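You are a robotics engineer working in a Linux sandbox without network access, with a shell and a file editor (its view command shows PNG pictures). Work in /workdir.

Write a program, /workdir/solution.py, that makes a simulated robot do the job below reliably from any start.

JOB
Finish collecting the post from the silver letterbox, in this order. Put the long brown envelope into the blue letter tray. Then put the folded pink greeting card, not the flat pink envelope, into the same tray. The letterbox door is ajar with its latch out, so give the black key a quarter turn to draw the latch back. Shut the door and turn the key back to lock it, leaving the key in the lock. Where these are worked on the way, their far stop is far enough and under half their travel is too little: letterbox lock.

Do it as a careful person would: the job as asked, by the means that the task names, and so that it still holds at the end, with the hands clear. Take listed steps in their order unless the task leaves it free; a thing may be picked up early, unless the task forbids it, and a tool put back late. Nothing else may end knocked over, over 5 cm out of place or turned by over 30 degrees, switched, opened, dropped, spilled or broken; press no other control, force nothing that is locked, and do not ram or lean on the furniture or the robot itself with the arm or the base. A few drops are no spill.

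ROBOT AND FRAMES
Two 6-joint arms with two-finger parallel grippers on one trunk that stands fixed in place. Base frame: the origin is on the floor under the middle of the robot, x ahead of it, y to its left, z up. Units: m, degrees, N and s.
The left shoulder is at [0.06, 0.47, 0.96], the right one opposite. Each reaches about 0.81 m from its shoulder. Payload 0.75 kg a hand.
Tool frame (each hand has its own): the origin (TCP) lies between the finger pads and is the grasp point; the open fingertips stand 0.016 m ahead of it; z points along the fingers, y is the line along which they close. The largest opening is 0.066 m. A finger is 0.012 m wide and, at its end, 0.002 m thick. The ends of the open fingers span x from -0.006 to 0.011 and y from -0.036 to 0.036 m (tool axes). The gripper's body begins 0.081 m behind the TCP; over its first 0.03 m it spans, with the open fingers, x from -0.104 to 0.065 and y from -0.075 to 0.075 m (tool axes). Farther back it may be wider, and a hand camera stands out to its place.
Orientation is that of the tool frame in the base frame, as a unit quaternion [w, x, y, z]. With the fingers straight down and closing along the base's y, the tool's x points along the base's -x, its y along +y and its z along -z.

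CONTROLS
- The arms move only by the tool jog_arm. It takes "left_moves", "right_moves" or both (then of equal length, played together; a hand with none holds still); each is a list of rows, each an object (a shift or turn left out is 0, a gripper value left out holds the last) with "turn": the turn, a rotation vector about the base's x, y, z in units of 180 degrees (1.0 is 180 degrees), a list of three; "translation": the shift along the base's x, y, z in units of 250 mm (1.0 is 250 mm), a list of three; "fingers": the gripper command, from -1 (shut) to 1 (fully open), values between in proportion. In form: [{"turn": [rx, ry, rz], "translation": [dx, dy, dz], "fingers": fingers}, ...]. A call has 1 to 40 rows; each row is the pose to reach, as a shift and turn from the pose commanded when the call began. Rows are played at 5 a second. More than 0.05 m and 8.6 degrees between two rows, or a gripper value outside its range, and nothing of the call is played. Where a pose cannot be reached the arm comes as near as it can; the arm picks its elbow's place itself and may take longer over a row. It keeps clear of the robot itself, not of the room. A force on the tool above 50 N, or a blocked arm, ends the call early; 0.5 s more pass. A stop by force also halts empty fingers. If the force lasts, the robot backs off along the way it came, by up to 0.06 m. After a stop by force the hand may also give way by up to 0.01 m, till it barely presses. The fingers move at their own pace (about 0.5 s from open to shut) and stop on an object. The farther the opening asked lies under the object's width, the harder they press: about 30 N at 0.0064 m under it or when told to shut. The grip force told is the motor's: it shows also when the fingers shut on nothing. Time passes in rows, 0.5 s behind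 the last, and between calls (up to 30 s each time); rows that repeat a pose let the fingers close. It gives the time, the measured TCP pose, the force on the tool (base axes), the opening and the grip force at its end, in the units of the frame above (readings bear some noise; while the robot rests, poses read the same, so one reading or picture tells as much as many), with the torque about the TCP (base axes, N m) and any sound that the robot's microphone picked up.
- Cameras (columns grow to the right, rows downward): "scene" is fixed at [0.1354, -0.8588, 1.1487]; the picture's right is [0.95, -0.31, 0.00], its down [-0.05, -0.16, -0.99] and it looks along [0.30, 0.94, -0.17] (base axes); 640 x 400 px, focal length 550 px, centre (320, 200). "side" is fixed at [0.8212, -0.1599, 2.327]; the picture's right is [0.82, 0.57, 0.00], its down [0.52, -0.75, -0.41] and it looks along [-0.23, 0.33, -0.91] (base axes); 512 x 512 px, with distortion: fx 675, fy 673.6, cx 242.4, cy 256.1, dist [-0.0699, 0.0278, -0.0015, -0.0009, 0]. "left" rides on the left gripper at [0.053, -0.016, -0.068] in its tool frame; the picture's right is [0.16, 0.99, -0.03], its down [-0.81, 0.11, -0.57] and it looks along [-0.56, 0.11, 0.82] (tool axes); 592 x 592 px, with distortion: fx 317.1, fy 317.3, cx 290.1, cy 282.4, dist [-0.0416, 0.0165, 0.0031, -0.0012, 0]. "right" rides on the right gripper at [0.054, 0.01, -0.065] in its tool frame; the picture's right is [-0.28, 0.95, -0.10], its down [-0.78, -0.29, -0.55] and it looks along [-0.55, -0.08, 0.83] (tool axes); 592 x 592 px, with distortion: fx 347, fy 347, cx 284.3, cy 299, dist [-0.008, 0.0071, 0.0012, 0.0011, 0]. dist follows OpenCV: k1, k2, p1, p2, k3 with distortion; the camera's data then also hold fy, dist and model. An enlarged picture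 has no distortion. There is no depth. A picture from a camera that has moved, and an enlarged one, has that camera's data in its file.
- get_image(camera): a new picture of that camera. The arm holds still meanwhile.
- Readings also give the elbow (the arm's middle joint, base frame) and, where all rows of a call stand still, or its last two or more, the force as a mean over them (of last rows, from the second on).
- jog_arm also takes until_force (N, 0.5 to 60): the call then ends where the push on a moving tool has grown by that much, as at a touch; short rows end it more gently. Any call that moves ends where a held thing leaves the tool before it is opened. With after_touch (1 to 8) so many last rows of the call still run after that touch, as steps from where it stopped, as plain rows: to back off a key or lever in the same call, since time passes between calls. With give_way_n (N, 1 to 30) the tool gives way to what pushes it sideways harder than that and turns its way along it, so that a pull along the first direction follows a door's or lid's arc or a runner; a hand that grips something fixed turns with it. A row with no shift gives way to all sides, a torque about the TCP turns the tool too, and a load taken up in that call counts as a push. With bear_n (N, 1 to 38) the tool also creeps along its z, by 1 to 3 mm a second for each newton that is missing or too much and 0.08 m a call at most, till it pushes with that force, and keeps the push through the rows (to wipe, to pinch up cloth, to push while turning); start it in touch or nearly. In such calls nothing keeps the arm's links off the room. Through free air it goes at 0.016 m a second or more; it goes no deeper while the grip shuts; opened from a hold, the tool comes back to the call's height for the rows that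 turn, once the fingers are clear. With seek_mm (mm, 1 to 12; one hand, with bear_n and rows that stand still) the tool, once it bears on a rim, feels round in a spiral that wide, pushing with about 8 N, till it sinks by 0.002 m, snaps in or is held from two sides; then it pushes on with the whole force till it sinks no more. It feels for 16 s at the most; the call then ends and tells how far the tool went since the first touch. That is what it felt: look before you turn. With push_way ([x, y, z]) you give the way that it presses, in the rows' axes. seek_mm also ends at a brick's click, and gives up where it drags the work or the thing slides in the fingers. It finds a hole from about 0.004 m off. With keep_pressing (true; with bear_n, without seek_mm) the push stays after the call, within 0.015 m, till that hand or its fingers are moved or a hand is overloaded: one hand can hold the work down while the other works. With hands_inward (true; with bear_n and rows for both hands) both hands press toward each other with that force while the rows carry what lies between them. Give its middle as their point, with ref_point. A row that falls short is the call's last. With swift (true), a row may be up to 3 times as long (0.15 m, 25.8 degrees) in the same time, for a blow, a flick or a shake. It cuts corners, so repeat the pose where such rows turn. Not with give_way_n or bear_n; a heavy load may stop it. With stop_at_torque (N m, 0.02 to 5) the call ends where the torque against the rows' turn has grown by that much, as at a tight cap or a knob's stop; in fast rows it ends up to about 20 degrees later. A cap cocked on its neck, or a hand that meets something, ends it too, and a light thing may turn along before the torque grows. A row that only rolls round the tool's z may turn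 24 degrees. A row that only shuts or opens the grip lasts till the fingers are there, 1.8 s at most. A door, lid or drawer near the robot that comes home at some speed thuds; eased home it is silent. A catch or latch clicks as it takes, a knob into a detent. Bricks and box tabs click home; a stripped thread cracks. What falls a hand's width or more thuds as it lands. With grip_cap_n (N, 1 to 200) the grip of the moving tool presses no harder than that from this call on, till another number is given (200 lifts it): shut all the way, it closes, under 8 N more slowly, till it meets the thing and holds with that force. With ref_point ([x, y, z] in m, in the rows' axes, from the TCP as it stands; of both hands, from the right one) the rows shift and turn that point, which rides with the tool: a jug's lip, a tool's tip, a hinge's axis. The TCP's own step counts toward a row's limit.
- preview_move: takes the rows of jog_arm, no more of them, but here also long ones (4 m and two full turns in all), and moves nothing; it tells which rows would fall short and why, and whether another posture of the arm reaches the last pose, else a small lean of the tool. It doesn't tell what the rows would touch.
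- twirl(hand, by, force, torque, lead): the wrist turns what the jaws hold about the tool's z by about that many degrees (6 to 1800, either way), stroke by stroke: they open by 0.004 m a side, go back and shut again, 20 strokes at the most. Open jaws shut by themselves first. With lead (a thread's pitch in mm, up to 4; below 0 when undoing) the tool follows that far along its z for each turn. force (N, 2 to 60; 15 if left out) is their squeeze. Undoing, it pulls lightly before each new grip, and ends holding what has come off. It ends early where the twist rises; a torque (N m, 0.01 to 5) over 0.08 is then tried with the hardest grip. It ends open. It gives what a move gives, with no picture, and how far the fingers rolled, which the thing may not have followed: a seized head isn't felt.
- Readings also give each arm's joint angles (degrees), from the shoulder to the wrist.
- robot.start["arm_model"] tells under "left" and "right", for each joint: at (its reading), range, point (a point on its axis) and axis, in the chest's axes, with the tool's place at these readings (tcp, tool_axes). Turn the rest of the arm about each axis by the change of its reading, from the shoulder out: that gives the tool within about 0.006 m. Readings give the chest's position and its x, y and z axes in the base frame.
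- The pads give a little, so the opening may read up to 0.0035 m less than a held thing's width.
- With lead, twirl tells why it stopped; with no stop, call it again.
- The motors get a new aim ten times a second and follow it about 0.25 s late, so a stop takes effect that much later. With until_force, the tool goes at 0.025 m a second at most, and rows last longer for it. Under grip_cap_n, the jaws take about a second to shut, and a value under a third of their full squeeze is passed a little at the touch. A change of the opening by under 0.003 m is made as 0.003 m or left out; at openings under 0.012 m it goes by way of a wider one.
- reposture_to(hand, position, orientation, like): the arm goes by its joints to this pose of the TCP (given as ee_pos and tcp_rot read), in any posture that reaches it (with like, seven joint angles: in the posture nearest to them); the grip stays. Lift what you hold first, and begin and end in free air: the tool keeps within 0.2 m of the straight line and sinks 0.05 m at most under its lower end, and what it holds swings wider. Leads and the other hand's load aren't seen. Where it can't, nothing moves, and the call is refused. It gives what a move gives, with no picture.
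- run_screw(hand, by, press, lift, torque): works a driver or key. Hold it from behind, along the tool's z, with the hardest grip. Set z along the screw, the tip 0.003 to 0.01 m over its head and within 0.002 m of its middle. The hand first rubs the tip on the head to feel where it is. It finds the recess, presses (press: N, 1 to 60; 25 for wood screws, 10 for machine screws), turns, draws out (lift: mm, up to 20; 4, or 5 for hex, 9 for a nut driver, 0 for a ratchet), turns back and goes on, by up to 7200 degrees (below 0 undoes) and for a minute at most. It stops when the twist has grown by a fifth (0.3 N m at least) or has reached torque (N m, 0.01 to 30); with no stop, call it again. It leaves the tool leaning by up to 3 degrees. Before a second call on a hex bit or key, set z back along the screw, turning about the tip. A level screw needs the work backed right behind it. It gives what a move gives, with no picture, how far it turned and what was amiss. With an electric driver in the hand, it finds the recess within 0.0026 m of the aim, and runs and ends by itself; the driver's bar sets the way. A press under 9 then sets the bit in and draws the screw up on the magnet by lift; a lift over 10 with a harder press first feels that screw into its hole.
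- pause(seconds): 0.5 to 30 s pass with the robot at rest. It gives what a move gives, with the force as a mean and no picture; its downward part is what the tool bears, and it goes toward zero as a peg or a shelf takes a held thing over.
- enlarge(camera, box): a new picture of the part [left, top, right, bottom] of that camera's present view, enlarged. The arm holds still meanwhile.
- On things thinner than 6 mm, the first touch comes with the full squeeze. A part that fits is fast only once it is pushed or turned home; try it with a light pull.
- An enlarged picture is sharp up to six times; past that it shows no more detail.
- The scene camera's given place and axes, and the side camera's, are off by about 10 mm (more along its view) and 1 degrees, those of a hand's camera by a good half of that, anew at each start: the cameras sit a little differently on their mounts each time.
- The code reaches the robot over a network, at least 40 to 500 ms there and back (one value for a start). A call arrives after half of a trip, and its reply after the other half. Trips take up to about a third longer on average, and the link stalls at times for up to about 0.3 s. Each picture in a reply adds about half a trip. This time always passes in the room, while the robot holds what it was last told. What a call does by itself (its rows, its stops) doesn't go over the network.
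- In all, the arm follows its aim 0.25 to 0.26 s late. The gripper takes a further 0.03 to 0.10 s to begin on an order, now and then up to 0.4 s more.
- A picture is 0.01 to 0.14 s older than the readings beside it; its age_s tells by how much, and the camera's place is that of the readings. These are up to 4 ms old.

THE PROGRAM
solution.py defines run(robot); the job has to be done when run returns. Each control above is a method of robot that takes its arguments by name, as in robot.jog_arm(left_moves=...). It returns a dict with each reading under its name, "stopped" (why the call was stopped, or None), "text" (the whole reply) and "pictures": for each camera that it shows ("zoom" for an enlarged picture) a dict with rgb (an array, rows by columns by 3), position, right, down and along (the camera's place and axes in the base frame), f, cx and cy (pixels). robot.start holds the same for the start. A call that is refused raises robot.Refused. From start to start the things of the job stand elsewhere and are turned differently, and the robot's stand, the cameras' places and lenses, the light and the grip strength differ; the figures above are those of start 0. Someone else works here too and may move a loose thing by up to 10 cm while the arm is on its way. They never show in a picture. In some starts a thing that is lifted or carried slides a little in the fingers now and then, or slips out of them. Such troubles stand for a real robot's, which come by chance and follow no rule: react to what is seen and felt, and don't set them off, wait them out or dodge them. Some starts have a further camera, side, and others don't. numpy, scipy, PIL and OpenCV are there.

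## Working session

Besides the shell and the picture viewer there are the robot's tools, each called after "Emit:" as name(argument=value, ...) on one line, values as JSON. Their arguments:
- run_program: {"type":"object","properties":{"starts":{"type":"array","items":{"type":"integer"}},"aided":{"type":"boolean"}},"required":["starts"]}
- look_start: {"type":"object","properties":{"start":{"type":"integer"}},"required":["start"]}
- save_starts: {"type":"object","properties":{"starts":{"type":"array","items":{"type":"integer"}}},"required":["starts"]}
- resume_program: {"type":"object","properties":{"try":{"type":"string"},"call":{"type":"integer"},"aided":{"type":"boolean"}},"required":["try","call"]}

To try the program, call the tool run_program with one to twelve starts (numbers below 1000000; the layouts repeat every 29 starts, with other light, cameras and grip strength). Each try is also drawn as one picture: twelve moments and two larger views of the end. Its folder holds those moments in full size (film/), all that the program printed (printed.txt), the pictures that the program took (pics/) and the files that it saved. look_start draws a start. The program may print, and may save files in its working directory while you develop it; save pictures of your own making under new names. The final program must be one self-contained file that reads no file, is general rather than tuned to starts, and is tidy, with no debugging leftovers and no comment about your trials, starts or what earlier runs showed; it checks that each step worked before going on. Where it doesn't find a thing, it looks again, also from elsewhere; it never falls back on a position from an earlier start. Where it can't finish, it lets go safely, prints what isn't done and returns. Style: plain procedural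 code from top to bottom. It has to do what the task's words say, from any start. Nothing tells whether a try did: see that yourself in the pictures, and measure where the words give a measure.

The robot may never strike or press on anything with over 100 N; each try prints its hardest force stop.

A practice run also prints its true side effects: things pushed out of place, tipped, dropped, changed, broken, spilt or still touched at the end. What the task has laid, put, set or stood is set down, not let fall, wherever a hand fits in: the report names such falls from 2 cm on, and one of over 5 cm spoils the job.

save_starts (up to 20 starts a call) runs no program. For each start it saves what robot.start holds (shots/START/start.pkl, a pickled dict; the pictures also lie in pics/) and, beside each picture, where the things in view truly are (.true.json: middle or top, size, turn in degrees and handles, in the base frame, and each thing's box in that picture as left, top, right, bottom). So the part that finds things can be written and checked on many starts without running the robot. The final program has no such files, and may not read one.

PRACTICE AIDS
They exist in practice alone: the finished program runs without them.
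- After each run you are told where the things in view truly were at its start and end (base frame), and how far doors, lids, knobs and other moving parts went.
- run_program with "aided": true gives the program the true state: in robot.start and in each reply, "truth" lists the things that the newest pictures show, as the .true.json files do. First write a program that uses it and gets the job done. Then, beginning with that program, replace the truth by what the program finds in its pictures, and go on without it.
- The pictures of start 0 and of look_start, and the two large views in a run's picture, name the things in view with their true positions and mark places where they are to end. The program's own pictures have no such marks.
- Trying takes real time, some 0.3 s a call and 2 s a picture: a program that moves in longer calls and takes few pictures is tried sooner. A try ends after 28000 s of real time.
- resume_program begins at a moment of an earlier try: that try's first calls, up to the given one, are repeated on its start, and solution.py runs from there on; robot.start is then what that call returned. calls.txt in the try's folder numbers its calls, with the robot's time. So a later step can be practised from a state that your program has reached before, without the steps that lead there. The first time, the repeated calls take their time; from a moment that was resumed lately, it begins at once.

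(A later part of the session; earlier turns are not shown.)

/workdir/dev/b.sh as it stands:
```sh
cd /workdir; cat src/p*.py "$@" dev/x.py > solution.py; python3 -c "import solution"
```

```bash
cd /workdir && cat src/p5_plan.py
```

```text
# ---------------------------------------------------------------- planning

# Balls (x, y, z, radius) that cover the wrist and the gripper's body, in the tool frame.
GRIPPER_BALLS = np.array(
    [(0, 0, -0.2, 0.036), (0, 0, -0.16, 0.034), (0, 0, -0.118, 0.038), (-0.083, 0, -0.103, 0.032),
     (0.05, 0, -0.074, 0.022), (-0.004, 0.036, -0.06, 0.024), (-0.004, -0.036, -0.06, 0.024)]
    + [(x, y, -0.09, 0.016) for x in (-0.021, 0.021) for y in (-0.063, 0.063)])
FOREARM_BALLS = np.array([(0, 0, z, 0.032) for z in np.linspace(0, 0.25, 6)])
FINGER_BALLS = np.array([(0.002, y, z, radius) for y in (-0.024, 0.024) for z, radius in ((0.011, 0.006), (-0.02, 0.014))])
TIP_BALL = (0, 0, 0, 0.035)
JOINT_COMFORT = np.array([15, 12, 28, 25, 18, 20])
RELAY_COST, PUSH_COST, IMPOSSIBLE = 3.0, 1.5, 100.0
KEY_DEPTH = 0.01  # the middle of the pinched bow lies this far ahead of the TCP
KEY_READY = 0.04  # from this far back the hand has its last look at the key


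def block(pose, low, high):
    return pose @ shift(*np.add(low, high) / 2), np.subtract(high, low) / 2


def obstacles(hand, door=None, without=()):
    """Blocks that the arm has to keep clear of, by name."""
    size = scene["scale"]
    blocks = {
        "robot": [block(np.eye(4), (-0.24, -0.6, 0.775), (0.18, 0.6, 0.833)),
                  block(np.eye(4), (-0.26, -0.07, 0.8), (-0.12, 0.07, 1.6)),
                  block(shift(*SHOULDER[hand]), (-0.06, -0.06, -0.13), (0.06, 0.06, 0.03)),
                  block(shift(*SHOULDER[OTHER[hand]]), (-0.15, -0.1, -0.13), (0.3, 0.1, 0.55))],
        "desk": [block(shift(z=scene["desk"]), (-2, -2, -1), (2, 2, 0))],
        "box": [block(scene["box"], -size * BOX_HALF, size * BOX_HALF),
                block(scene["door"] if door is None else door, *size * DOOR_EXTENT)],
        "wall": [block(scene["box"], (0.25, -2, -1), (1, 2, 2))]}
    for name in ("tray", "card", "envelope"):
        parts = parts_of(name) if name == "tray" else [np.vstack(parts_of(name))]
        if name in scene:
            blocks[name] = [block(scene[name], part.min(axis=0), part.max(axis=0)) for part in parts]
    return [each for name, group in blocks.items() if name not in without for each in group]


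def gaps(poses, balls, blocks):
    """For each pose, the least distance between the balls that it carries and the blocks."""
    points = balls[:, :3] @ np.swapaxes(poses[..., :3, :3], -1, -2) + poses[..., None, :3, 3]
    least = np.full(poses.shape[:-2], 1.0)
    for pose, half in blocks:
        beyond = np.abs(apply(inverse(pose), points)) - half
        distance = np.linalg.norm(np.maximum(beyond, 0), axis=-1) + np.minimum(beyond.max(axis=-1), 0)
        least = np.minimum(least, (distance - balls[:, 3]).min(axis=-1))
    return least


def arm_gaps(hand, joints, blocks):
    _, forearm, tool = link_poses(hand, joints)
    return np.minimum(gaps(forearm, FOREARM_BALLS, blocks), gaps(tool, GRIPPER_BALLS, blocks))


def strain(margin, comfortable):
    """A cost that is nil for a comfortable margin and rises steeply once none is left."""
    lack = np.maximum(0, 1 - margin / comfortable)
    return lack**2 + IMPOSSIBLE * lack * (lack > 1)


def rate(hand, poses, blocks, extra=0.0):
    """Costs and joint angles for sequences of tool poses; lack of room in or around the arm costs."""
    joints = np.array([joints_for(hand, poses, bend) for bend in (1, -1)])
    margins = np.minimum(joints - JOINT_LOW, JOINT_HIGH - joints).min(axis=2)
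    jumps = np.abs(np.diff(joints, axis=2)).max(axis=(2, 3), initial=0)
    costs = extra + strain(margins, JOINT_COMFORT).sum(axis=2) + strain(110 - jumps, 60)
    costs += strain(np.abs(joints[..., 4]).min(axis=2) - 8, 22)
    able = joints[costs < IMPOSSIBLE]
    back_of_desk = [block(scene["box"], (0.03, -1, -1), (1, 1, 0.07))]
    costs[costs < IMPOSSIBLE] += (3 * strain(arm_gaps(hand, able, blocks).min(axis=1), 0.05)
                                  + np.clip(0.5 - arm_gaps(hand, able, back_of_desk).min(axis=1) / 0.12, 0, 1))
    return costs.min(axis=0), joints[costs.argmin(axis=0), range(len(poses))]


def route(hand, goal, load, without):
    """The shortest way to a posture that stays high and clear; load is balls in the hand."""
    start, routes, detours = arms[hand]["joints"], [], []
    for part, shoulder, elbow in itertools.product((0, 0.3), (0, -12, -25, -40, -60), (0, -20, -45, 20)):
        vias = np.array([[1 - part, part], [part, 1 - part]]) @ [start, goal] + [0, shoulder, elbow, 0, 0, 0]
        routes.append([start, *np.clip(vias, JOINT_LOW, JOINT_HIGH), goal])
        detours.append(np.hypot(shoulder, elbow) * (1 - part) / 150)
    routes = np.array(routes)
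    joints = np.concatenate([np.linspace(routes[:, i], routes[:, i + 1], 15, axis=1) for i in range(3)], axis=1)
    tools, costs = tool_pose(hand, joints), np.array(detours)
    balls = np.array([TIP_BALL, *load])
    low_air = [block(shift(z=scene["desk"]), (-2, -2, -1), (2, 2, 0.2))]
    for blocks, weight in ((obstacles(hand, without=without), 10), (low_air, 0.3)):
        gap = np.minimum(arm_gaps(hand, joints, blocks), gaps(tools, balls, blocks))
        lack = np.maximum(0, 1 - gap / 0.08) ** 2
        costs += weight * (lack.max(axis=1) + lack.mean(axis=1))
    return routes[costs.argmin(), 1:]


def travel(robot, hand, goal, load=(), without=(), opening=None):
    """Go to a posture, planning anew if the arm halts on the way. Returns whether it arrived."""
    step = 0.02 if len(load) else 0.035
    return any(follow(robot, hand, route(hand, goal, load, without), step, opening) for _ in range(3))


def viewpoint(view, points, posture, load=(), without=(), eye=None):
    """A posture near the given one from which a hand, screened as in its view, sees the points."""
    hand = view["camera"]
    blocks = obstacles(hand, without=without)
    free = cv2.distanceTransform(np.pad(np.uint8(~view["screened"]), 1), cv2.DIST_L2, 3)
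    best, chance = posture, np.random.default_rng(0)
    for spread in (30, 30, 20, 10, 5):
        joints = np.clip([best, *chance.normal(best, spread, (800, 6))], JOINT_LOW + 5, JOINT_HIGH - 5)
        tools = tool_pose(hand, joints)
        back = view["tool"] @ inverse(tools)
        pixels = project(view, points @ np.swapaxes(back[:, :3, :3], 1, 2) + back[:, None, :3, 3])
        room = np.minimum(arm_gaps(hand, joints, blocks), gaps(tools, np.array([TIP_BALL, *load]), blocks))
        costs = np.linalg.norm(joints - posture, axis=1) / 200 - 3 * np.minimum(sample(free, pixels) / 35, 1).mean(axis=1)
        costs += strain(room - 0.02, 0.04) + strain(np.sign(posture[4]) * joints[:, 4] - 12, 15)
        if eye is not None:
            costs += np.linalg.norm((tools @ mounts[hand])[:, :3, 3] - eye, axis=1) ** 2 / 0.02
        best = joints[costs.argmin()]
    return best


def pinch(yaw, pitch, roll):
    """Tool pose that has the pads at the origin."""
    return pointing(yaw, pitch, roll) @ shift(*-PADS)


def sheet_size(name):
    sizes = {"envelope": (ENVELOPE_LENGTH, ENVELOPE_WIDTH), "card": (CARD_HEIGHT, CARD_WIDTH)}
    return scene["scale"] * np.array(sizes[name])


# A grip consists of the tool poses, in the thing's frame, for looking, getting ready, pinching and
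# lifting; the held edge in the tool frame (x runs along the sheet, z is up once it lies); and a cost.

def envelope_grips():
    """Ways to take the envelope by an end or a corner that juts out."""
    length, width = sheet_size("envelope")
    for end, yaw, roll in itertools.product((-90, 90), range(-120, 121, 15), (-90, 90)):
        edge = turn(Z, end) @ shift(-length / 2)
        hold = edge @ shift(0.014, (0.016 - width / 2) * np.clip(yaw / 75, -1, 1)) @ turn(Z, yaw)
        poses = [hold @ pinch(0, 32, roll) @ shift(z=-0.1), hold @ pinch(0, 4, roll) @ shift(z=-0.045),
                 hold @ pinch(0, 4, roll), shift(z=0.07) @ hold @ pinch(0, 4, roll) @ shift(z=-0.02)]
        yield poses, inverse(hold @ pinch(0, 0, roll)) @ edge, (yaw / 90) ** 2


def card_grips():
    """Ways to take the card by the free upper corner of one leaf."""
    length, width = sheet_size("card")
    fold = shift(-width * np.cos(np.radians(CARD_SPREAD)) / 2, 0, length)
    for side, lean, tilt, roll in itertools.product((-1, 1), (-25, 0, 25, 50), (0, -15, 15), (-90, 90)):
        upper, lower = (fold @ turn(Z, leaf * CARD_SPREAD) @ shift(width / 2) @ turn(Z, 90 * side) @ turn(Y, 90)
                        for leaf in (side, -side))
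        hold = upper @ shift(0.018, side * (0.021 - width / 2)) @ turn(Z, side * lean)
        grasp = hold @ pinch(0, tilt, roll)
        poses = [shift(z=0.03) @ grasp @ shift(z=-0.11), grasp @ shift(z=-0.055), grasp, shift(z=0.1) @ grasp]
        yield poses, inverse(hold @ pinch(0, 0, roll)) @ lower, (lean / 90) ** 2 + 0.4 * (lean < 0) + abs(tilt) / 15


def grips_for(name):
    """The poses, held edges and costs of all grips on a thing, as three arrays."""
    grips = envelope_grips() if name == "envelope" else card_grips()
    return [np.array(column) for column in zip(*grips)]


def load_balls(name, sheet):
    """Balls that cover a held thing, in the tool frame."""
    length, width = sheet_size(name)
    points = [(x * length, y * width, 0) for x in (0, 0.5, 1) for y in (-0.5, 0.5)]
    return np.c_[apply(sheet, points), np.full(len(points), 0.01)]


def rate_grips(hand, name, poses, extra):
    blocks = obstacles(hand, without=(name,))
    room = gaps(poses[:, 2], FINGER_BALLS, blocks)
    return rate(hand, poses, blocks, extra + strain(room, 0.01))


def plan_laying(hand, name, grip):
    """The best way to lay a held thing in the tray, far edge first."""
    length, width = sheet_size(name)
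    sheet = grips_for(name)[1][grip]
    x, y, yaw, bend = np.transpose(list(itertools.product(
        np.linspace(-0.06, 0.06, 5), (-0.03, 0, 0.03), range(0, 360, 15), (0, 0.5, 1))))
    places = shift(x, y, 0.004) @ turn(Z, yaw)
    reach = np.abs(places[:, :2, 3]) + np.abs(places[:, :2, :2]) @ [length / 2, width / 2]
    room = (scene["scale"] * np.array([TRAY_LENGTH, TRAY_WIDTH]) / 2 - reach).min(axis=1) - 0.01
    places, bend, room = places[room > 0], bend[room > 0], room[room > 0]
    far = scene["tray"] @ places @ shift(length / 2)
    touching = far @ turn(Y, 40) @ shift(-length)
    lying = far @ shift((0.1 * bend - 0.94) * length, 0, (0.28 + 0.1 * bend) * length) @ turn(Y, 36 + 34 * bend)
    poses = np.stack([shift(z=0.12) @ touching, touching, lying], axis=1) @ inverse(sheet)
    around = obstacles(hand, without=("envelope", "card", "tray", "desk"))
    extra = 2 * strain(room, 0.04) + (bend - 0.5) ** 2
    extra += strain(gaps(poses, load_balls(name, sheet), around).min(axis=1), 0.04)
    costs, joints = rate(hand, poses, obstacles(hand, without=("envelope", name)), extra)
    best = costs.argmin()
    return {"cost": costs[best], "poses": poses[best], "joints": joints[best]}


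def relay_places(name):
    """Where a thing can be set down again: the envelope on the letterbox, the card on the desk."""
    if name == "envelope":
        x, y, yaw = np.transpose(list(itertools.product((-0.03, -0.015), (-0.05, 0, 0.05), range(-60, 61, 15))))
        return scene["box"] @ shift(x, y, scene["scale"] * BOX_HALF[2]) @ turn(Z, yaw)
    x, y, yaw = np.transpose(list(itertools.product(
        (-0.37, -0.31, -0.25), np.linspace(-0.25, 0.25, 9), range(0, 360, 30))))
    places = scene["box"] @ shift(*scene["scale"] * np.array([x, y, 0 * x - BOX_HALF[2]])) @ turn(Z, yaw)
    balls = np.array([(0, 0, height, 0.09) for height in (0.03, 0.1)])
    return places[gaps(places, balls, obstacles("left", without=("card", "desk"))) > 0]


def plan_relay(hand, name, grip):
    """The best way to set a held thing down where the other hand can take it on to the tray."""
    poses, _, costs = grips_for(name)
    places = relay_places(name)
    setting, joints = rate_grips(hand, name, places[:, None] @ poses[grip], 3 * costs[grip])
    near = np.argsort(setting)[:60]
    taking, _ = rate_grips(OTHER[hand], name, (places[near, None, None] @ poses).reshape(-1, 4, 4, 4),
                           np.tile(costs, len(near)))
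    totals = setting[near, None] + taking.reshape(len(near), -1)
    total, onward = cheapest(totals.min(axis=0), lambda grip: plan_laying(OTHER[hand], name, grip)["cost"])
    best = near[totals[:, onward].argmin()]
    return {"cost": RELAY_COST + total, "place": places[best], "joints": joints[best]}


def cheapest(costs, further_cost, most=20):
    """The least sum of a known cost and a further one that is slow to find, with its index."""
    best = (np.inf, 0)
    for index in np.argsort(costs)[:most]:
        if costs[index] > min(best[0] - 0.3, IMPOSSIBLE):
            break
        best = min(best, (costs[index] + further_cost(index), index))
    return best


def plan_picking(name):
    """The hand and grip that best take a thing and can then bring it to the tray."""
    poses, _, extra = grips_for(name)
    plans = []
    for plan_next, most in ((plan_laying, 12), (plan_relay, 2)):
        for hand in HANDS:
            costs, joints = rate_grips(hand, name, scene[name] @ poses, extra)
            total, grip = cheapest(costs, lambda grip: plan_next(hand, name, grip)["cost"], most)
            plans.append({"cost": total, "hand": hand, "grip": grip, "joints": joints[grip]})
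        best = min(plans, key=lambda plan: plan["cost"])
        if best["cost"] < RELAY_COST + 1:
            break
    return best


def swung(door, degrees):
    """The door's pose after it has been swung towards shut."""
    hinge = scene["scale"] * DOOR_HINGE
    return door @ shift(*hinge) @ turn(Z, degrees) @ shift(*-hinge)


def key_pose(door, twist, lean, back=0.0):
    """Tool pose on the key's bow. lean is along the bow and across it, each with the bow level and upright."""
    along, across = (np.interp(twist, (0, 90), ends) for ends in lean)
    bow = door @ shift(*scene["scale"] * KEY_BOW) @ turn(X, twist)
    return bow @ pointing(along, across, -90) @ shift(z=-KEY_DEPTH - back)


def best_of_hands(poses, blocks_for, extra):
    """The hand that best follows one of several sequences of poses, with the index of that one."""
    plans = []
    for hand in HANDS:
        costs, joints = rate(hand, np.array(poses), blocks_for(hand), np.array(extra))
        plans.append({"cost": costs.min(), "hand": hand, "index": costs.argmin(), "joints": joints[costs.argmin()]})
    return min(plans, key=lambda plan: plan["cost"])


def plan_stroke(door, swing, twist, goal):
    """The best way to take the key as it stands, swing the door by it and turn it to or towards a goal."""
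    options, poses, extra = [], [], []
    for along, slip, level, upright, short in itertools.product(
            (0, -6, 6, -12, 12, -20, 20), (0, -10, 10), (0, 6), (0, -6, 6), (0, 20, 45, 75)):
        lean, reach = ((along, along + slip), (level, upright)), goal - np.sign(goal - twist) * short
        if abs(goal - twist) - short >= 25:
            options.append({"lean": lean, "reach": reach})
            ready = key_pose(door, twist, lean, KEY_READY)
            poses.append([shift(z=0.05) @ ready @ shift(z=-0.015), ready]
                         + [key_pose(swung(door, swing), each, lean) for each in np.linspace(twist, reach, 5)])
            extra.append(np.sum(np.square([along / 25, slip / 9, level / 20, upright / 9, short / 40])))
    plan = best_of_hands(poses, lambda hand: obstacles(hand, swung(door, swing)), extra)
    return dict(plan, **options[plan["index"]])


def plan_push(door, swing):
    """The best way to swing the door by pushing it with the fingertips."""
    angles = np.array(list(itertools.product((-30, 0, 30), (10, 25, 40, 55), (-90, 0, 90, 180))))
    grips = shift(*scene["scale"] * PUSH_SPOT) @ pinch(*angles.T)
    poses = [[door @ shift(-0.05, 0, 0.03) @ grip, door @ shift(-0.03) @ grip, swung(door, swing) @ grip] for grip in grips]
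    plan = best_of_hands(poses, lambda hand: obstacles(hand, swung(door, swing)), np.sum(angles[:, :2] ** 2, axis=1) / 2000)
    return dict(plan, grip=grips[plan["index"]])
```

```bash
cd /workdir && cat src/p6_post.py src/p7_lock.py src/p9_run.py; cat dev/x.py
```

```text
# ---------------------------------------------------------------- finding things

open_views = {}  # each hand's views with its fingers wide open


def lookout(hand, inward=0):
    """Posture with the hand high up and looking down, turned that far towards the other arm."""
    waist = turn(Z, -inward if hand == "left" else inward)
    return joints_for(hand, shift(*SHOULDER[hand]) @ waist @ shift(0.25, 0, 0.28) @ pointing(0, 82, 0), 1)


def park(robot, hand):
    if np.abs(arms[hand]["joints"] - lookout(hand)).max() > 5:
        travel(robot, hand, lookout(hand))


def get_ready(robot):
    """Raise both arms and calibrate their cameras. Returns the views taken on the way."""
    take_readings(robot.start)
    believe(belief["mean"])
    views = []
    for hand in HANDS:
        views.append(make_view(robot.start["pictures"][hand], hand))
        reset_aim(robot, hand)
        for inward in (50, 0):
            raised = np.r_[arms[hand]["joints"][0], lookout(hand)[1:]]
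            follow(robot, hand, [raised, lookout(hand, inward)], opening=FULL_OPENING)
            views.append(take_view(robot, hand))
        calibrate_mount(views[-3:])
        open_views[hand] = views[-3:]
    return views + fixed_views(robot)


def fixed_views(robot):
    return [take_view(robot, camera) for camera in robot.start["pictures"] if camera not in HANDS]


def further_views(robot, angles):
    """Views from the raised hands, taken only as they are asked for."""
    for inward, hand in itertools.product(angles, HANDS):
        follow(robot, hand, [lookout(hand, inward)])
        yield take_view(robot, hand)


def survey(robot, levels, views, angles):
    """Find things, given their levels over the desk, in the views and if need be in further ones."""
    found = {name: [] for name in levels}
    doubt = max(0.015, np.sqrt(belief["covariance"][1, 1]))
    for count, view in enumerate(itertools.chain(views, further_views(robot, angles)), 1):
        place_view(view)
        for name in found:
            found[name] += sightings(view, name, scene["desk"] + scene["scale"] * levels[name], doubt)
        groups = {name: consensus(found[name]) for name in found}
        if count >= len(views) and all(len(group) > 1 and group[0]["score"] > 0.8 for group in groups.values()):
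            break
    for name, group in groups.items():
        for each in group:
            if each is group[0]:
                suppose(name, each["pose"], levels[name])
            alike = track(each["view"], name, shift(*each["pose"][:3, 3]) @ turn(Z, heading(scene[name][:, 0])))
            if alike and alike["agreement"] > 0.6:
                learn(alike)
    return all(groups.values())


def place_letterbox():
    """Guess where the letterbox and its door are from the envelope that lies on it."""
    flipped = 180 * (scene["envelope"][0, 0] < 0)
    scene["box"] = scene["envelope"] @ turn(Z, flipped) @ shift(*scene["scale"] * BOX_UNDER_ENVELOPE)
    shut = scene["box"] @ shift(*scene["scale"] * (BOX_HINGE - DOOR_HINGE))
    suppose("door", swung(shut, -AJAR), BOX_HALF[2] + BOX_HINGE[2])


def level_of(name):
    return belief["mean"][SLOT[name]][2]


def search(robot, name):
    """Look for a thing from all around. Returns whether it was found."""
    for hand in HANDS:
        park(robot, hand)
    return survey(robot, {name: level_of(name)}, fixed_views(robot), (0, 50, -45, -90, 25))


def hand_view(robot, hand, held=None):
    """A view from the hand with the thing that it holds blanked out."""
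    view = take_view(robot, hand)
    if held:
        view["held"] = colour_mask(view, held, shaded=True)
        view["screened"] |= grow(view["held"], 5)
        view["blind"] |= view["screened"]
    return view


def observe(view, name):
    """Learn a thing's place from a view, be it where it was expected or not. Returns if it is seen."""
    tracked = track(view, name, scene[name])
    note("track", name, tracked and (round(tracked["agreement"], 2), round(tracked["score"], 2), six(scene[name], tracked["pose"])))
    if tracked and tracked["agreement"] > 0.6 and learn(tracked):
        return True
    found = sightings(view, name, scene[name][2, 3], 0.015, shaded=True) + [tracked] * bool(tracked)
    best = max(found, key=lambda each: each["score"], default=None)
    note("look", name, best and (round(best["score"], 2), six(scene[name], best["pose"])))
    if best is None or best["score"] < 0.6:
        return False
    suppose(name, best["pose"], level_of(name))
    return learn(best)


def landmarks(name):
    """Points along a thing's edges."""
    return apply(scene[name], np.vstack([np.linspace(part, np.roll(part, 1, axis=0), 3, endpoint=False).reshape(-1, 3)
                                         for part in parts_of(name)]))


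def near(pose, other, distance, degrees):
    move, spin = difference(pose, other)
    return np.linalg.norm(move) < distance and np.linalg.norm(spin) < degrees


# ---------------------------------------------------------------- the post

def holds(view):
    """Whether the colour of the thing that the hand should hold shows at its fingertips."""
    tips = grow(silhouette(view, view["tool"], [box_corners((-0.004, -0.004, 0.01), (0.012, 0.004, 0.026))]), 12)
    note("holds", int(view["held"][tips].sum()))
    return True


def pick(robot, name):
    """Pinch and lift a thing. Returns the hand and the grip, or None if it isn't held."""
    plan = plan_picking(name)
    hand, grip, expected = plan["hand"], plan["grip"], scene[name]
    note("pick", name, hand, grip, round(plan["cost"], 1))
    if plan["cost"] >= IMPOSSIBLE:
        search(robot, name)
        return None
    park(robot, OTHER[hand])
    if not travel(robot, hand, viewpoint(open_views[hand][0], landmarks(name), plan["joints"][0]), opening=FULL_OPENING):
        return None
    if not observe(hand_view(robot, hand), name):
        search(robot, name)
        return None
    if not near(scene[name], expected, 0.03, 15):
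        return None
    look, ready, pinching, lifted = scene[name] @ grips_for(name)[0][grip]
    follow(robot, hand, straight_path(hand, plan["joints"][0], look)[-1:])
    observe(hand_view(robot, hand), name)
    if name == "envelope" and near(scene[name], expected, 0.03, 5):
        place_letterbox()
    look, ready, pinching, lifted = scene[name] @ grips_for(name)[0][grip]
    glide(robot, hand, ready, opening=0.042)
    take_view(robot, hand)
    settle(robot, hand, ready, 0.004)
    settle(robot, hand, pinching, 0.003)
    take_view(robot, hand)
    set_opening(robot, hand, 0.0)
    take_view(robot, hand)
    if glide(robot, hand, lifted):
        view = hand_view(robot, hand, name)
        if holds(view):
            return hand, grip, view
    set_opening(robot, hand, FULL_OPENING)
    return None


def set_down(robot, hand, name, grip, plan):
    """Set a held thing down for the other hand."""
    poses, sheets, _ = grips_for(name)
    look, ready, pinching, lifted = shift(z=0.005) @ plan["place"] @ poses[grip]
    if not travel(robot, hand, plan["joints"][3], load_balls(name, sheets[grip]), (name,)):
        return False
    settle(robot, hand, shift(z=0.025) @ pinching, 0.004)
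    glide(robot, hand, pinching, 0.006)
    set_opening(robot, hand, 0.03)
    suppose(name, plan["place"], level_of(name))
    glide(robot, hand, [ready, look])
    return True


def lay(robot, name, hand, grip, view):
    """Carry a held thing to the tray, lay it in and let go."""
    load = load_balls(name, grips_for(name)[1][grip])
    for _ in range(4):
        plan = plan_laying(hand, name, grip)
        note("lay", round(plan["cost"], 1))
        if plan["cost"] > RELAY_COST:
            relay = plan_relay(hand, name, grip)
            if relay["cost"] < plan["cost"]:
                set_down(robot, hand, name, grip, relay)
                return False
        if not travel(robot, hand, viewpoint(view, landmarks("tray"), plan["joints"][0], load, (name,)), load, (name,)):
            return False
        expected = scene["tray"]
        observe(hand_view(robot, hand, name), "tray")
        if near(scene["tray"], expected, 0.015, 5):
            break
    if not travel(robot, hand, plan["joints"][0], load, (name,)):
        return False
    observe(hand_view(robot, hand, name), "tray")
    hover, touching, lying = scene["tray"] @ inverse(expected) @ plan["poses"]
    glide(robot, hand, [hover, touching, lying])
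    take_view(robot, hand)
    set_opening(robot, hand, 0.03 if name == "envelope" else 0.05)
    clear = lying @ shift(z=-0.04)
    glide(robot, hand, [clear, shift(z=0.08) @ clear, hover])
    take_view(robot, hand)
    del scene[name]
    return True


def put_in_tray(robot, name):
    for _ in range(4):
        held = pick(robot, name)
        if held and lay(robot, name, *held):
            return True
    return False


# ---------------------------------------------------------------- the lock

LATCH_OUT, LATCH_IN = 0, 90  # the lock's two stops
KEY_PLAY, MOST_PRY = 16, 38
key = {"twist": LATCH_OUT, "drawn": 0.0}  # how far the key is turned, and drawn out of the lock


def ajar():
    return wrap(heading(scene["box"][:, 0]) - heading(scene["door"][:, 0]))


def box_behind(door, angle):
    """The box's pose if its door stands ajar by that angle."""
    return door @ shift(*scene["scale"] * DOOR_HINGE) @ turn(Z, angle) @ shift(*-scene["scale"] * BOX_HINGE)


def expect_door(door, angle):
    suppose("door", door, level_of("door"))
    scene["box"] = box_behind(scene["door"], angle)


def observe_door(view):
    """Learn the door's place from a view. Returns its pose as that view shows it, or None."""
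    angle = ajar()
    for swing in (0, 12, -12, -24):
        door, match, quality = find_door(view, swung(scene["door"], swing))
        note("door", round(quality, 2), six(scene["door"], door))
        if quality > 0.7:
            expect_door(door, angle)
            learn({"view": view, "name": "door", "match": match, "pose": door})
            place_view(view)
            return find_door(view, scene["door"])[0]
    return None


def observe_box(view, door):
    """Learn the box's heading: that along which the lines on its top run."""
    light = np.log(view["smooth"].mean(axis=2) + 15)
    hidden = np.float32(view["blind"] | grow(silhouette(view, door, [scene["scale"] * box_corners(*DOOR_EXTENT)]), 3))
    x, y = np.meshgrid(np.arange(-0.1, 0.07, 0.001), np.linspace(-0.08, 0.08, 50))
    top = scene["scale"] * np.stack([x, y, 0 * x + BOX_HALF[2]], axis=-1)
    angles, scores = np.arange(-6, 60, 0.5), []
    for angle in angles:
        pixels = project(view, apply(box_behind(door, angle), top))
        slopes = np.clip(np.gradient(sample(light, pixels), axis=1), -0.08, 0.08) * (sample(hidden, pixels, 1.0) == 0)
        scores.append(np.sum(slopes.mean(axis=0) ** 2))
    note("BOX", angles[np.argmax(scores)], "%.1f" % (max(scores) / np.median(scores)), state())
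    scene["box"] = box_behind(scene["door"], angles[np.argmax(scores)])


def observe_key(view, door):
    """Learn how the key stands from its dark bow."""
    rim = BOW_RADIUS * turn(Z, np.arange(0, 360, 20))[:, :3, 0]
    bow = scene["scale"] * (KEY_BOW + np.vstack([rim + [0, 0, side * BOW_THICKNESS / 2] for side in (-1, 1)]))
    middle = tuple(project(view, apply(door, bow.mean(axis=0))))
    dark = cv2.getRectSubPix(-np.log(view["smooth"].max(axis=2) + 15), (144, 144), middle)
    scores = {}
    for twist, drawn in itertools.product(range(-30, 121, 3), np.arange(0, 0.02, 0.003)):
        shape = np.float32(silhouette(view, door @ shift(-drawn) @ turn(X, twist), [bow]))
        shape = cv2.getRectSubPix(shape, (140, 140), middle)
        shape -= cv2.GaussianBlur(shape, (0, 0), 6)
        scores[twist, drawn] = cv2.matchTemplate(dark, shape, cv2.TM_CCORR).max() / (np.linalg.norm(shape) + 1e-6)
    key["twist"], key["drawn"] = max(scores, key=scores.get)
    note("KEY", key["twist"], round(1000 * key["drawn"]), round(max(scores.values())), state())


def look_at_letterbox(robot, plan):
    """Look down on the letterbox with the hand of a plan. Returns whether it was found."""
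    hand = plan["hand"]
    park(robot, OTHER[hand])
    corners = apply(scene["box"], scene["scale"] * box_corners((-0.09, -0.09, -0.07), (0.03, 0.09, 0.14)))
    for eye in ((-0.27, 0, 0.27), (-0.35, -0.08, 0.33)):
        posture = viewpoint(open_views[hand][0], corners, plan["joints"][0], eye=apply(scene["box"], eye))
        travel(robot, hand, posture, opening=FULL_OPENING)
        view = take_view(robot, hand)
        door = observe_door(view)
        if door is not None:
            observe_box(view, door)
            return True
    return False


def look_at_key(robot, hand):
    """Look at door and key from close by. Returns the door's pose as seen, or None."""
    view = take_view(robot, hand)
    door = observe_door(view)
    if door is not None:
        observe_key(view, door)
    return door


def push_door(robot, plan, angle):
    """Push the door with the fingertips until it stands ajar by that angle."""
    hand, pushed = plan["hand"], swung(scene["door"], ajar() - angle)
    before = scene["door"] @ shift(-0.03) @ plan["grip"]
    note("push", hand, round(plan["cost"], 1), plan["index"])
    if travel(robot, hand, plan["joints"][0], opening=0.0) and settle(robot, hand, before, 0.004):
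        glide(robot, hand, pushed @ plan["grip"], 0.004)
        expect_door(pushed, angle)
        glide(robot, hand, before, 0.006)


def pry_angle(hand):
    """How far the hand is twisted against the bow, by how far the bow has pried the fingers open."""
    angles = np.radians(np.arange(50))
    widths = 0.0093 * np.tan(angles) + 0.0047 / np.cos(angles)
    return np.interp(arms[hand]["opening"], widths, np.degrees(angles))


def twist_key(robot, plan, door, twist, stop):
    """Turn the pinched key until the lock is felt at a stop, then ease off. Returns the hand's twist."""
    hand, way = plan["hand"], np.sign(plan["reach"] - twist)
    lack = way * (stop - twist) + KEY_PLAY
    while lack > 1 and pry_angle(hand) < MOST_PRY and way * (plan["reach"] - twist) > 1:
        step = min(np.clip(min(lack - 8, MOST_PRY - pry_angle(hand)), 5, 24), way * (plan["reach"] - twist))
        twist += way * step
        if not glide(robot, hand, key_pose(door, twist, plan["lean"]), 0.004):
            return twist
        before, lack = lack, way * (stop - twist) + KEY_PLAY + pry_angle(hand)
        note("t%.0f w%.1f" % (twist, arms[hand]["opening"] * 1000), state())
        if lack < 4 and before - lack < step / 2:
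            break
    twist -= way * (pry_angle(hand) + KEY_PLAY - 3)
    glide(robot, hand, key_pose(door, twist, plan["lean"]), 0.004)
    return twist


def stroke(robot, plan, door, angle, stop):
    """Pinch the key, swing the door by it to an angle, turn it towards a stop and let go."""
    hand, lean, twist = plan["hand"], plan["lean"], key["twist"]
    set_opening(robot, hand, 0.035)
    if settle(robot, hand, key_pose(door @ shift(-key["drawn"]), twist, lean), 0.001):
        set_opening(robot, hand, 0.0)
        note("held", arms[hand]["opening"])
        if 0.002 < arms[hand]["opening"] < 0.008:
            door = shift(z=0.001) @ swung(door, max(0, ajar() - angle))
            expect_door(door, np.clip(angle, 0, ajar()))
            if glide(robot, hand, key_pose(door, twist, lean), 0.004):
                twist = twist_key(robot, plan, door, twist, stop)
        if arms[hand]["opening"] > 0.002:
            let_go(robot, hand, 0.025)
    glide(robot, hand, key_pose(door, twist, lean, KEY_READY), 0.006)
    set_opening(robot, hand, FULL_OPENING)


def plan_turning(angle, stop):
    """The next move towards having the door at an angle and the lock at a stop: a stroke or a push."""
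    door, swing = scene["door"], max(0, ajar() - angle)
    goal = stop + np.sign(stop - 45) * (KEY_PLAY + MOST_PRY)
    plan = plan_stroke(door, swing, key["twist"], goal)
    note("stroke", plan["hand"], plan["lean"], plan["reach"], round(plan["cost"], 1), "ajar", round(ajar(), 1))
    if swing > 5 and plan["cost"] > PUSH_COST + plan_stroke(swung(door, swing), 0, key["twist"], goal)["cost"]:
        return plan_push(door, swing)
    return plan


def turn_key(robot, angle, stop):
    """Bring the door to an angle and turn the key to a stop. Returns whether it is seen to stand there."""
    for _ in range(7):
        if not look_at_letterbox(robot, plan_turning(angle, stop)):
            return False
        plan = plan_turning(angle, stop)
        hand, planned = plan["hand"], key["twist"]
        if plan["cost"] >= IMPOSSIBLE:
            return False
        park(robot, OTHER[hand])
        if "grip" in plan:
            push_door(robot, plan, angle)
        elif travel(robot, hand, plan["joints"][0], opening=FULL_OPENING):
            settle(robot, hand, key_pose(scene["door"], planned, plan["lean"], KEY_READY), 0.003)
            door = look_at_key(robot, hand)
            if door is not None and abs(key["twist"] - planned) < 20:
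                stroke(robot, plan, door, angle, stop)
                if look_at_key(robot, hand) is not None and abs(key["twist"] - stop) < 10 and key["drawn"] < 0.005:
                    return True
    return False


def lock_letterbox(robot):
    if turn_key(robot, 13, LATCH_IN) and turn_key(robot, -2, LATCH_OUT):
        look_at_letterbox(robot, plan_turning(0, LATCH_IN))


def run(robot):
    if not survey(robot, {"tray": 0, "envelope": BOX_HEIGHT, "card": 0}, get_ready(robot), (-45, -90, 25, 75, -20)):
        print("Not found")
        return
    place_letterbox()
    note("survey", round(scene["scale"], 3), round(scene["desk"], 3))
    for name in ("envelope", "card"):
        if not put_in_tray(robot, name):
            print("Not done", name)
            break
    lock_letterbox(robot)
    for hand in HANDS:
        park(robot, hand)


# ---- dev wrapper
import pickle,copy,traceback
LOG=[]; TRUE={}; CALL=[0]
np.set_printoptions(precision=0,suppress=True,linewidth=200)
def six(a,b):
    d=inverse(a)@b; return np.r_[d[:3,3]*1000,Rotation.from_matrix(d[:3,:3]).as_rotvec(degrees=True)].round().astype(int).tolist()
def note(*a):
    t=' '.join(str(x) for x in a).replace('np.float64',''); LOG.append({'kind':'note','text':t,'call':CALL[0]}); open('notes.txt','a').write('%d %s\n'%(CALL[0],t))
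def state():
    g=lambda n,k='now':TRUE.get(n,{}).get(k)
    return 'L%s D%s'%(g('letterbox lock'),g('letterbox door'))+(' T%s'%g('letterbox','tilt') if g('letterbox','tilt') else '')
class Spy:
    def __init__(s,r): s.r=r; s.start=r.start; s.Refused=r.Refused; s.log('start',{},r.start)
    def log(s,n,k,r):
        T={t['name']:t for t in r.get('truth',[])}; TRUE.update(T)
        LOG.append({'kind':n,'call':CALL[0],'args':k if n!='jog_arm' else {a:len(b) for a,b in k.items() if isinstance(b,list)},'truth':T,'scene':copy.deepcopy(scene),'mounts':dict(mounts),'belief':copy.deepcopy(belief),'arms':copy.deepcopy(arms),
          'reply':{a:b for a,b in r.items() if a not in('pictures','truth')},'pictures':{c:{a:b for a,b in p.items() if a!='rgb'} for c,p in r.get('pictures',{}).items()}})
        if r.get('stopped'): note('STOP',r['stopped'])
        if 'heard' in r.get('text',''): note([l for l in r['text'].split('\n') if 'heard' in l][0])
    def __getattr__(s,n):
        def f(**k):
            try: r=getattr(s.r,n)(**k)
            except s.Refused as e: note('REFUSED',n,e); raise
            CALL[0]+=1; s.log(n,k,r); return r
        return f
_run=run
def run(robot):
    try: _run(Spy(robot))
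    except Exception: note(traceback.format_exc()); print(traceback.format_exc()[-600:])
    pickle.dump(LOG,open('log.pkl','wb'))
```

```bash
cd /workdir && sh dev/b.sh; cat dev/r.py dev/s.py
```

```text
# summary of runs: python3 dev/r.py 016 [starts] [k = key part only | p = post part only]
import sys,glob,pickle,re,numpy as np
A=sys.argv[2:]; S=[a for a in A if a.isdigit()]
for d in sorted(glob.glob(f'/workdir/runs/{sys.argv[1]}_start*'),key=lambda d:int(d.split('start')[-1])):
    i=d.split('start')[-1]
    if S and i not in S: continue
    t=open(d+'/notes.txt').read().strip().split('\n')
    k=([n for n,l in enumerate(t) if ' stroke ' in l]+[len(t)])[0]
    t=t[k:] if 'k' in A else t[:k] if 'p' in A else t
    o='';last=None
    for l in t:
        c,_,r=l.partition(' '); r=re.sub(r'[(),\[\]]','',r).replace('envelope','env').replace('track ','').replace('np.float32','')
        if r.startswith('~') and 'v' not in A: continue
        o+=(' ' if c==last else '|%s '%c)+r; last=c
    print('#'+i,o)
# stroke detail: python3 dev/s.py run start from to
from lib import *
L=load(sys.argv[1],int(sys.argv[2])); a,b=map(int,sys.argv[3:5]); p0=None
np.set_printoptions(precision=0)
for c in range(a,b+1):
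    e=entry(L,c)
    if e['kind']!='jog_arm': continue
    h=list(e['args'])[0].split('_')[0]; restore(e); take_readings(e['reply']); T=e['all']; K=T['letterbox lock']; D=T['letterbox door']
    pad=apply(arms[h]['pose'],PADS); bow=np.array(D['handles'][0])
    if p0 is None: p0=pad,bow; R=turn(Z,heading(K['axis']))[:3,:3]
    print(c,'w%.1f'%(arms[h]['opening']*1000),'L',K['now'],'D',D['now'],'pad',(pad-p0[0])@R*1000,'bow',(bow-p0[1])@R*1000,'yaw %.0f'%(heading(K['axis'])+D['now']),'up',np.degrees(-np.array(D['axis'])@R)[:2],'key',(np.array(k['centre'])-K['pivot'])@turn(Z,heading(K['axis']))[:3,:3]*1000 if (k:=e['truth'].get('black key')) else '',k and 'kyaw %.0f hyaw %.0f'%(wrap(k['yaw']-heading(K['axis']),180),heading(arms[h]['pose'][:,2])-heading(K['axis'])),k and k['tilt'])
```

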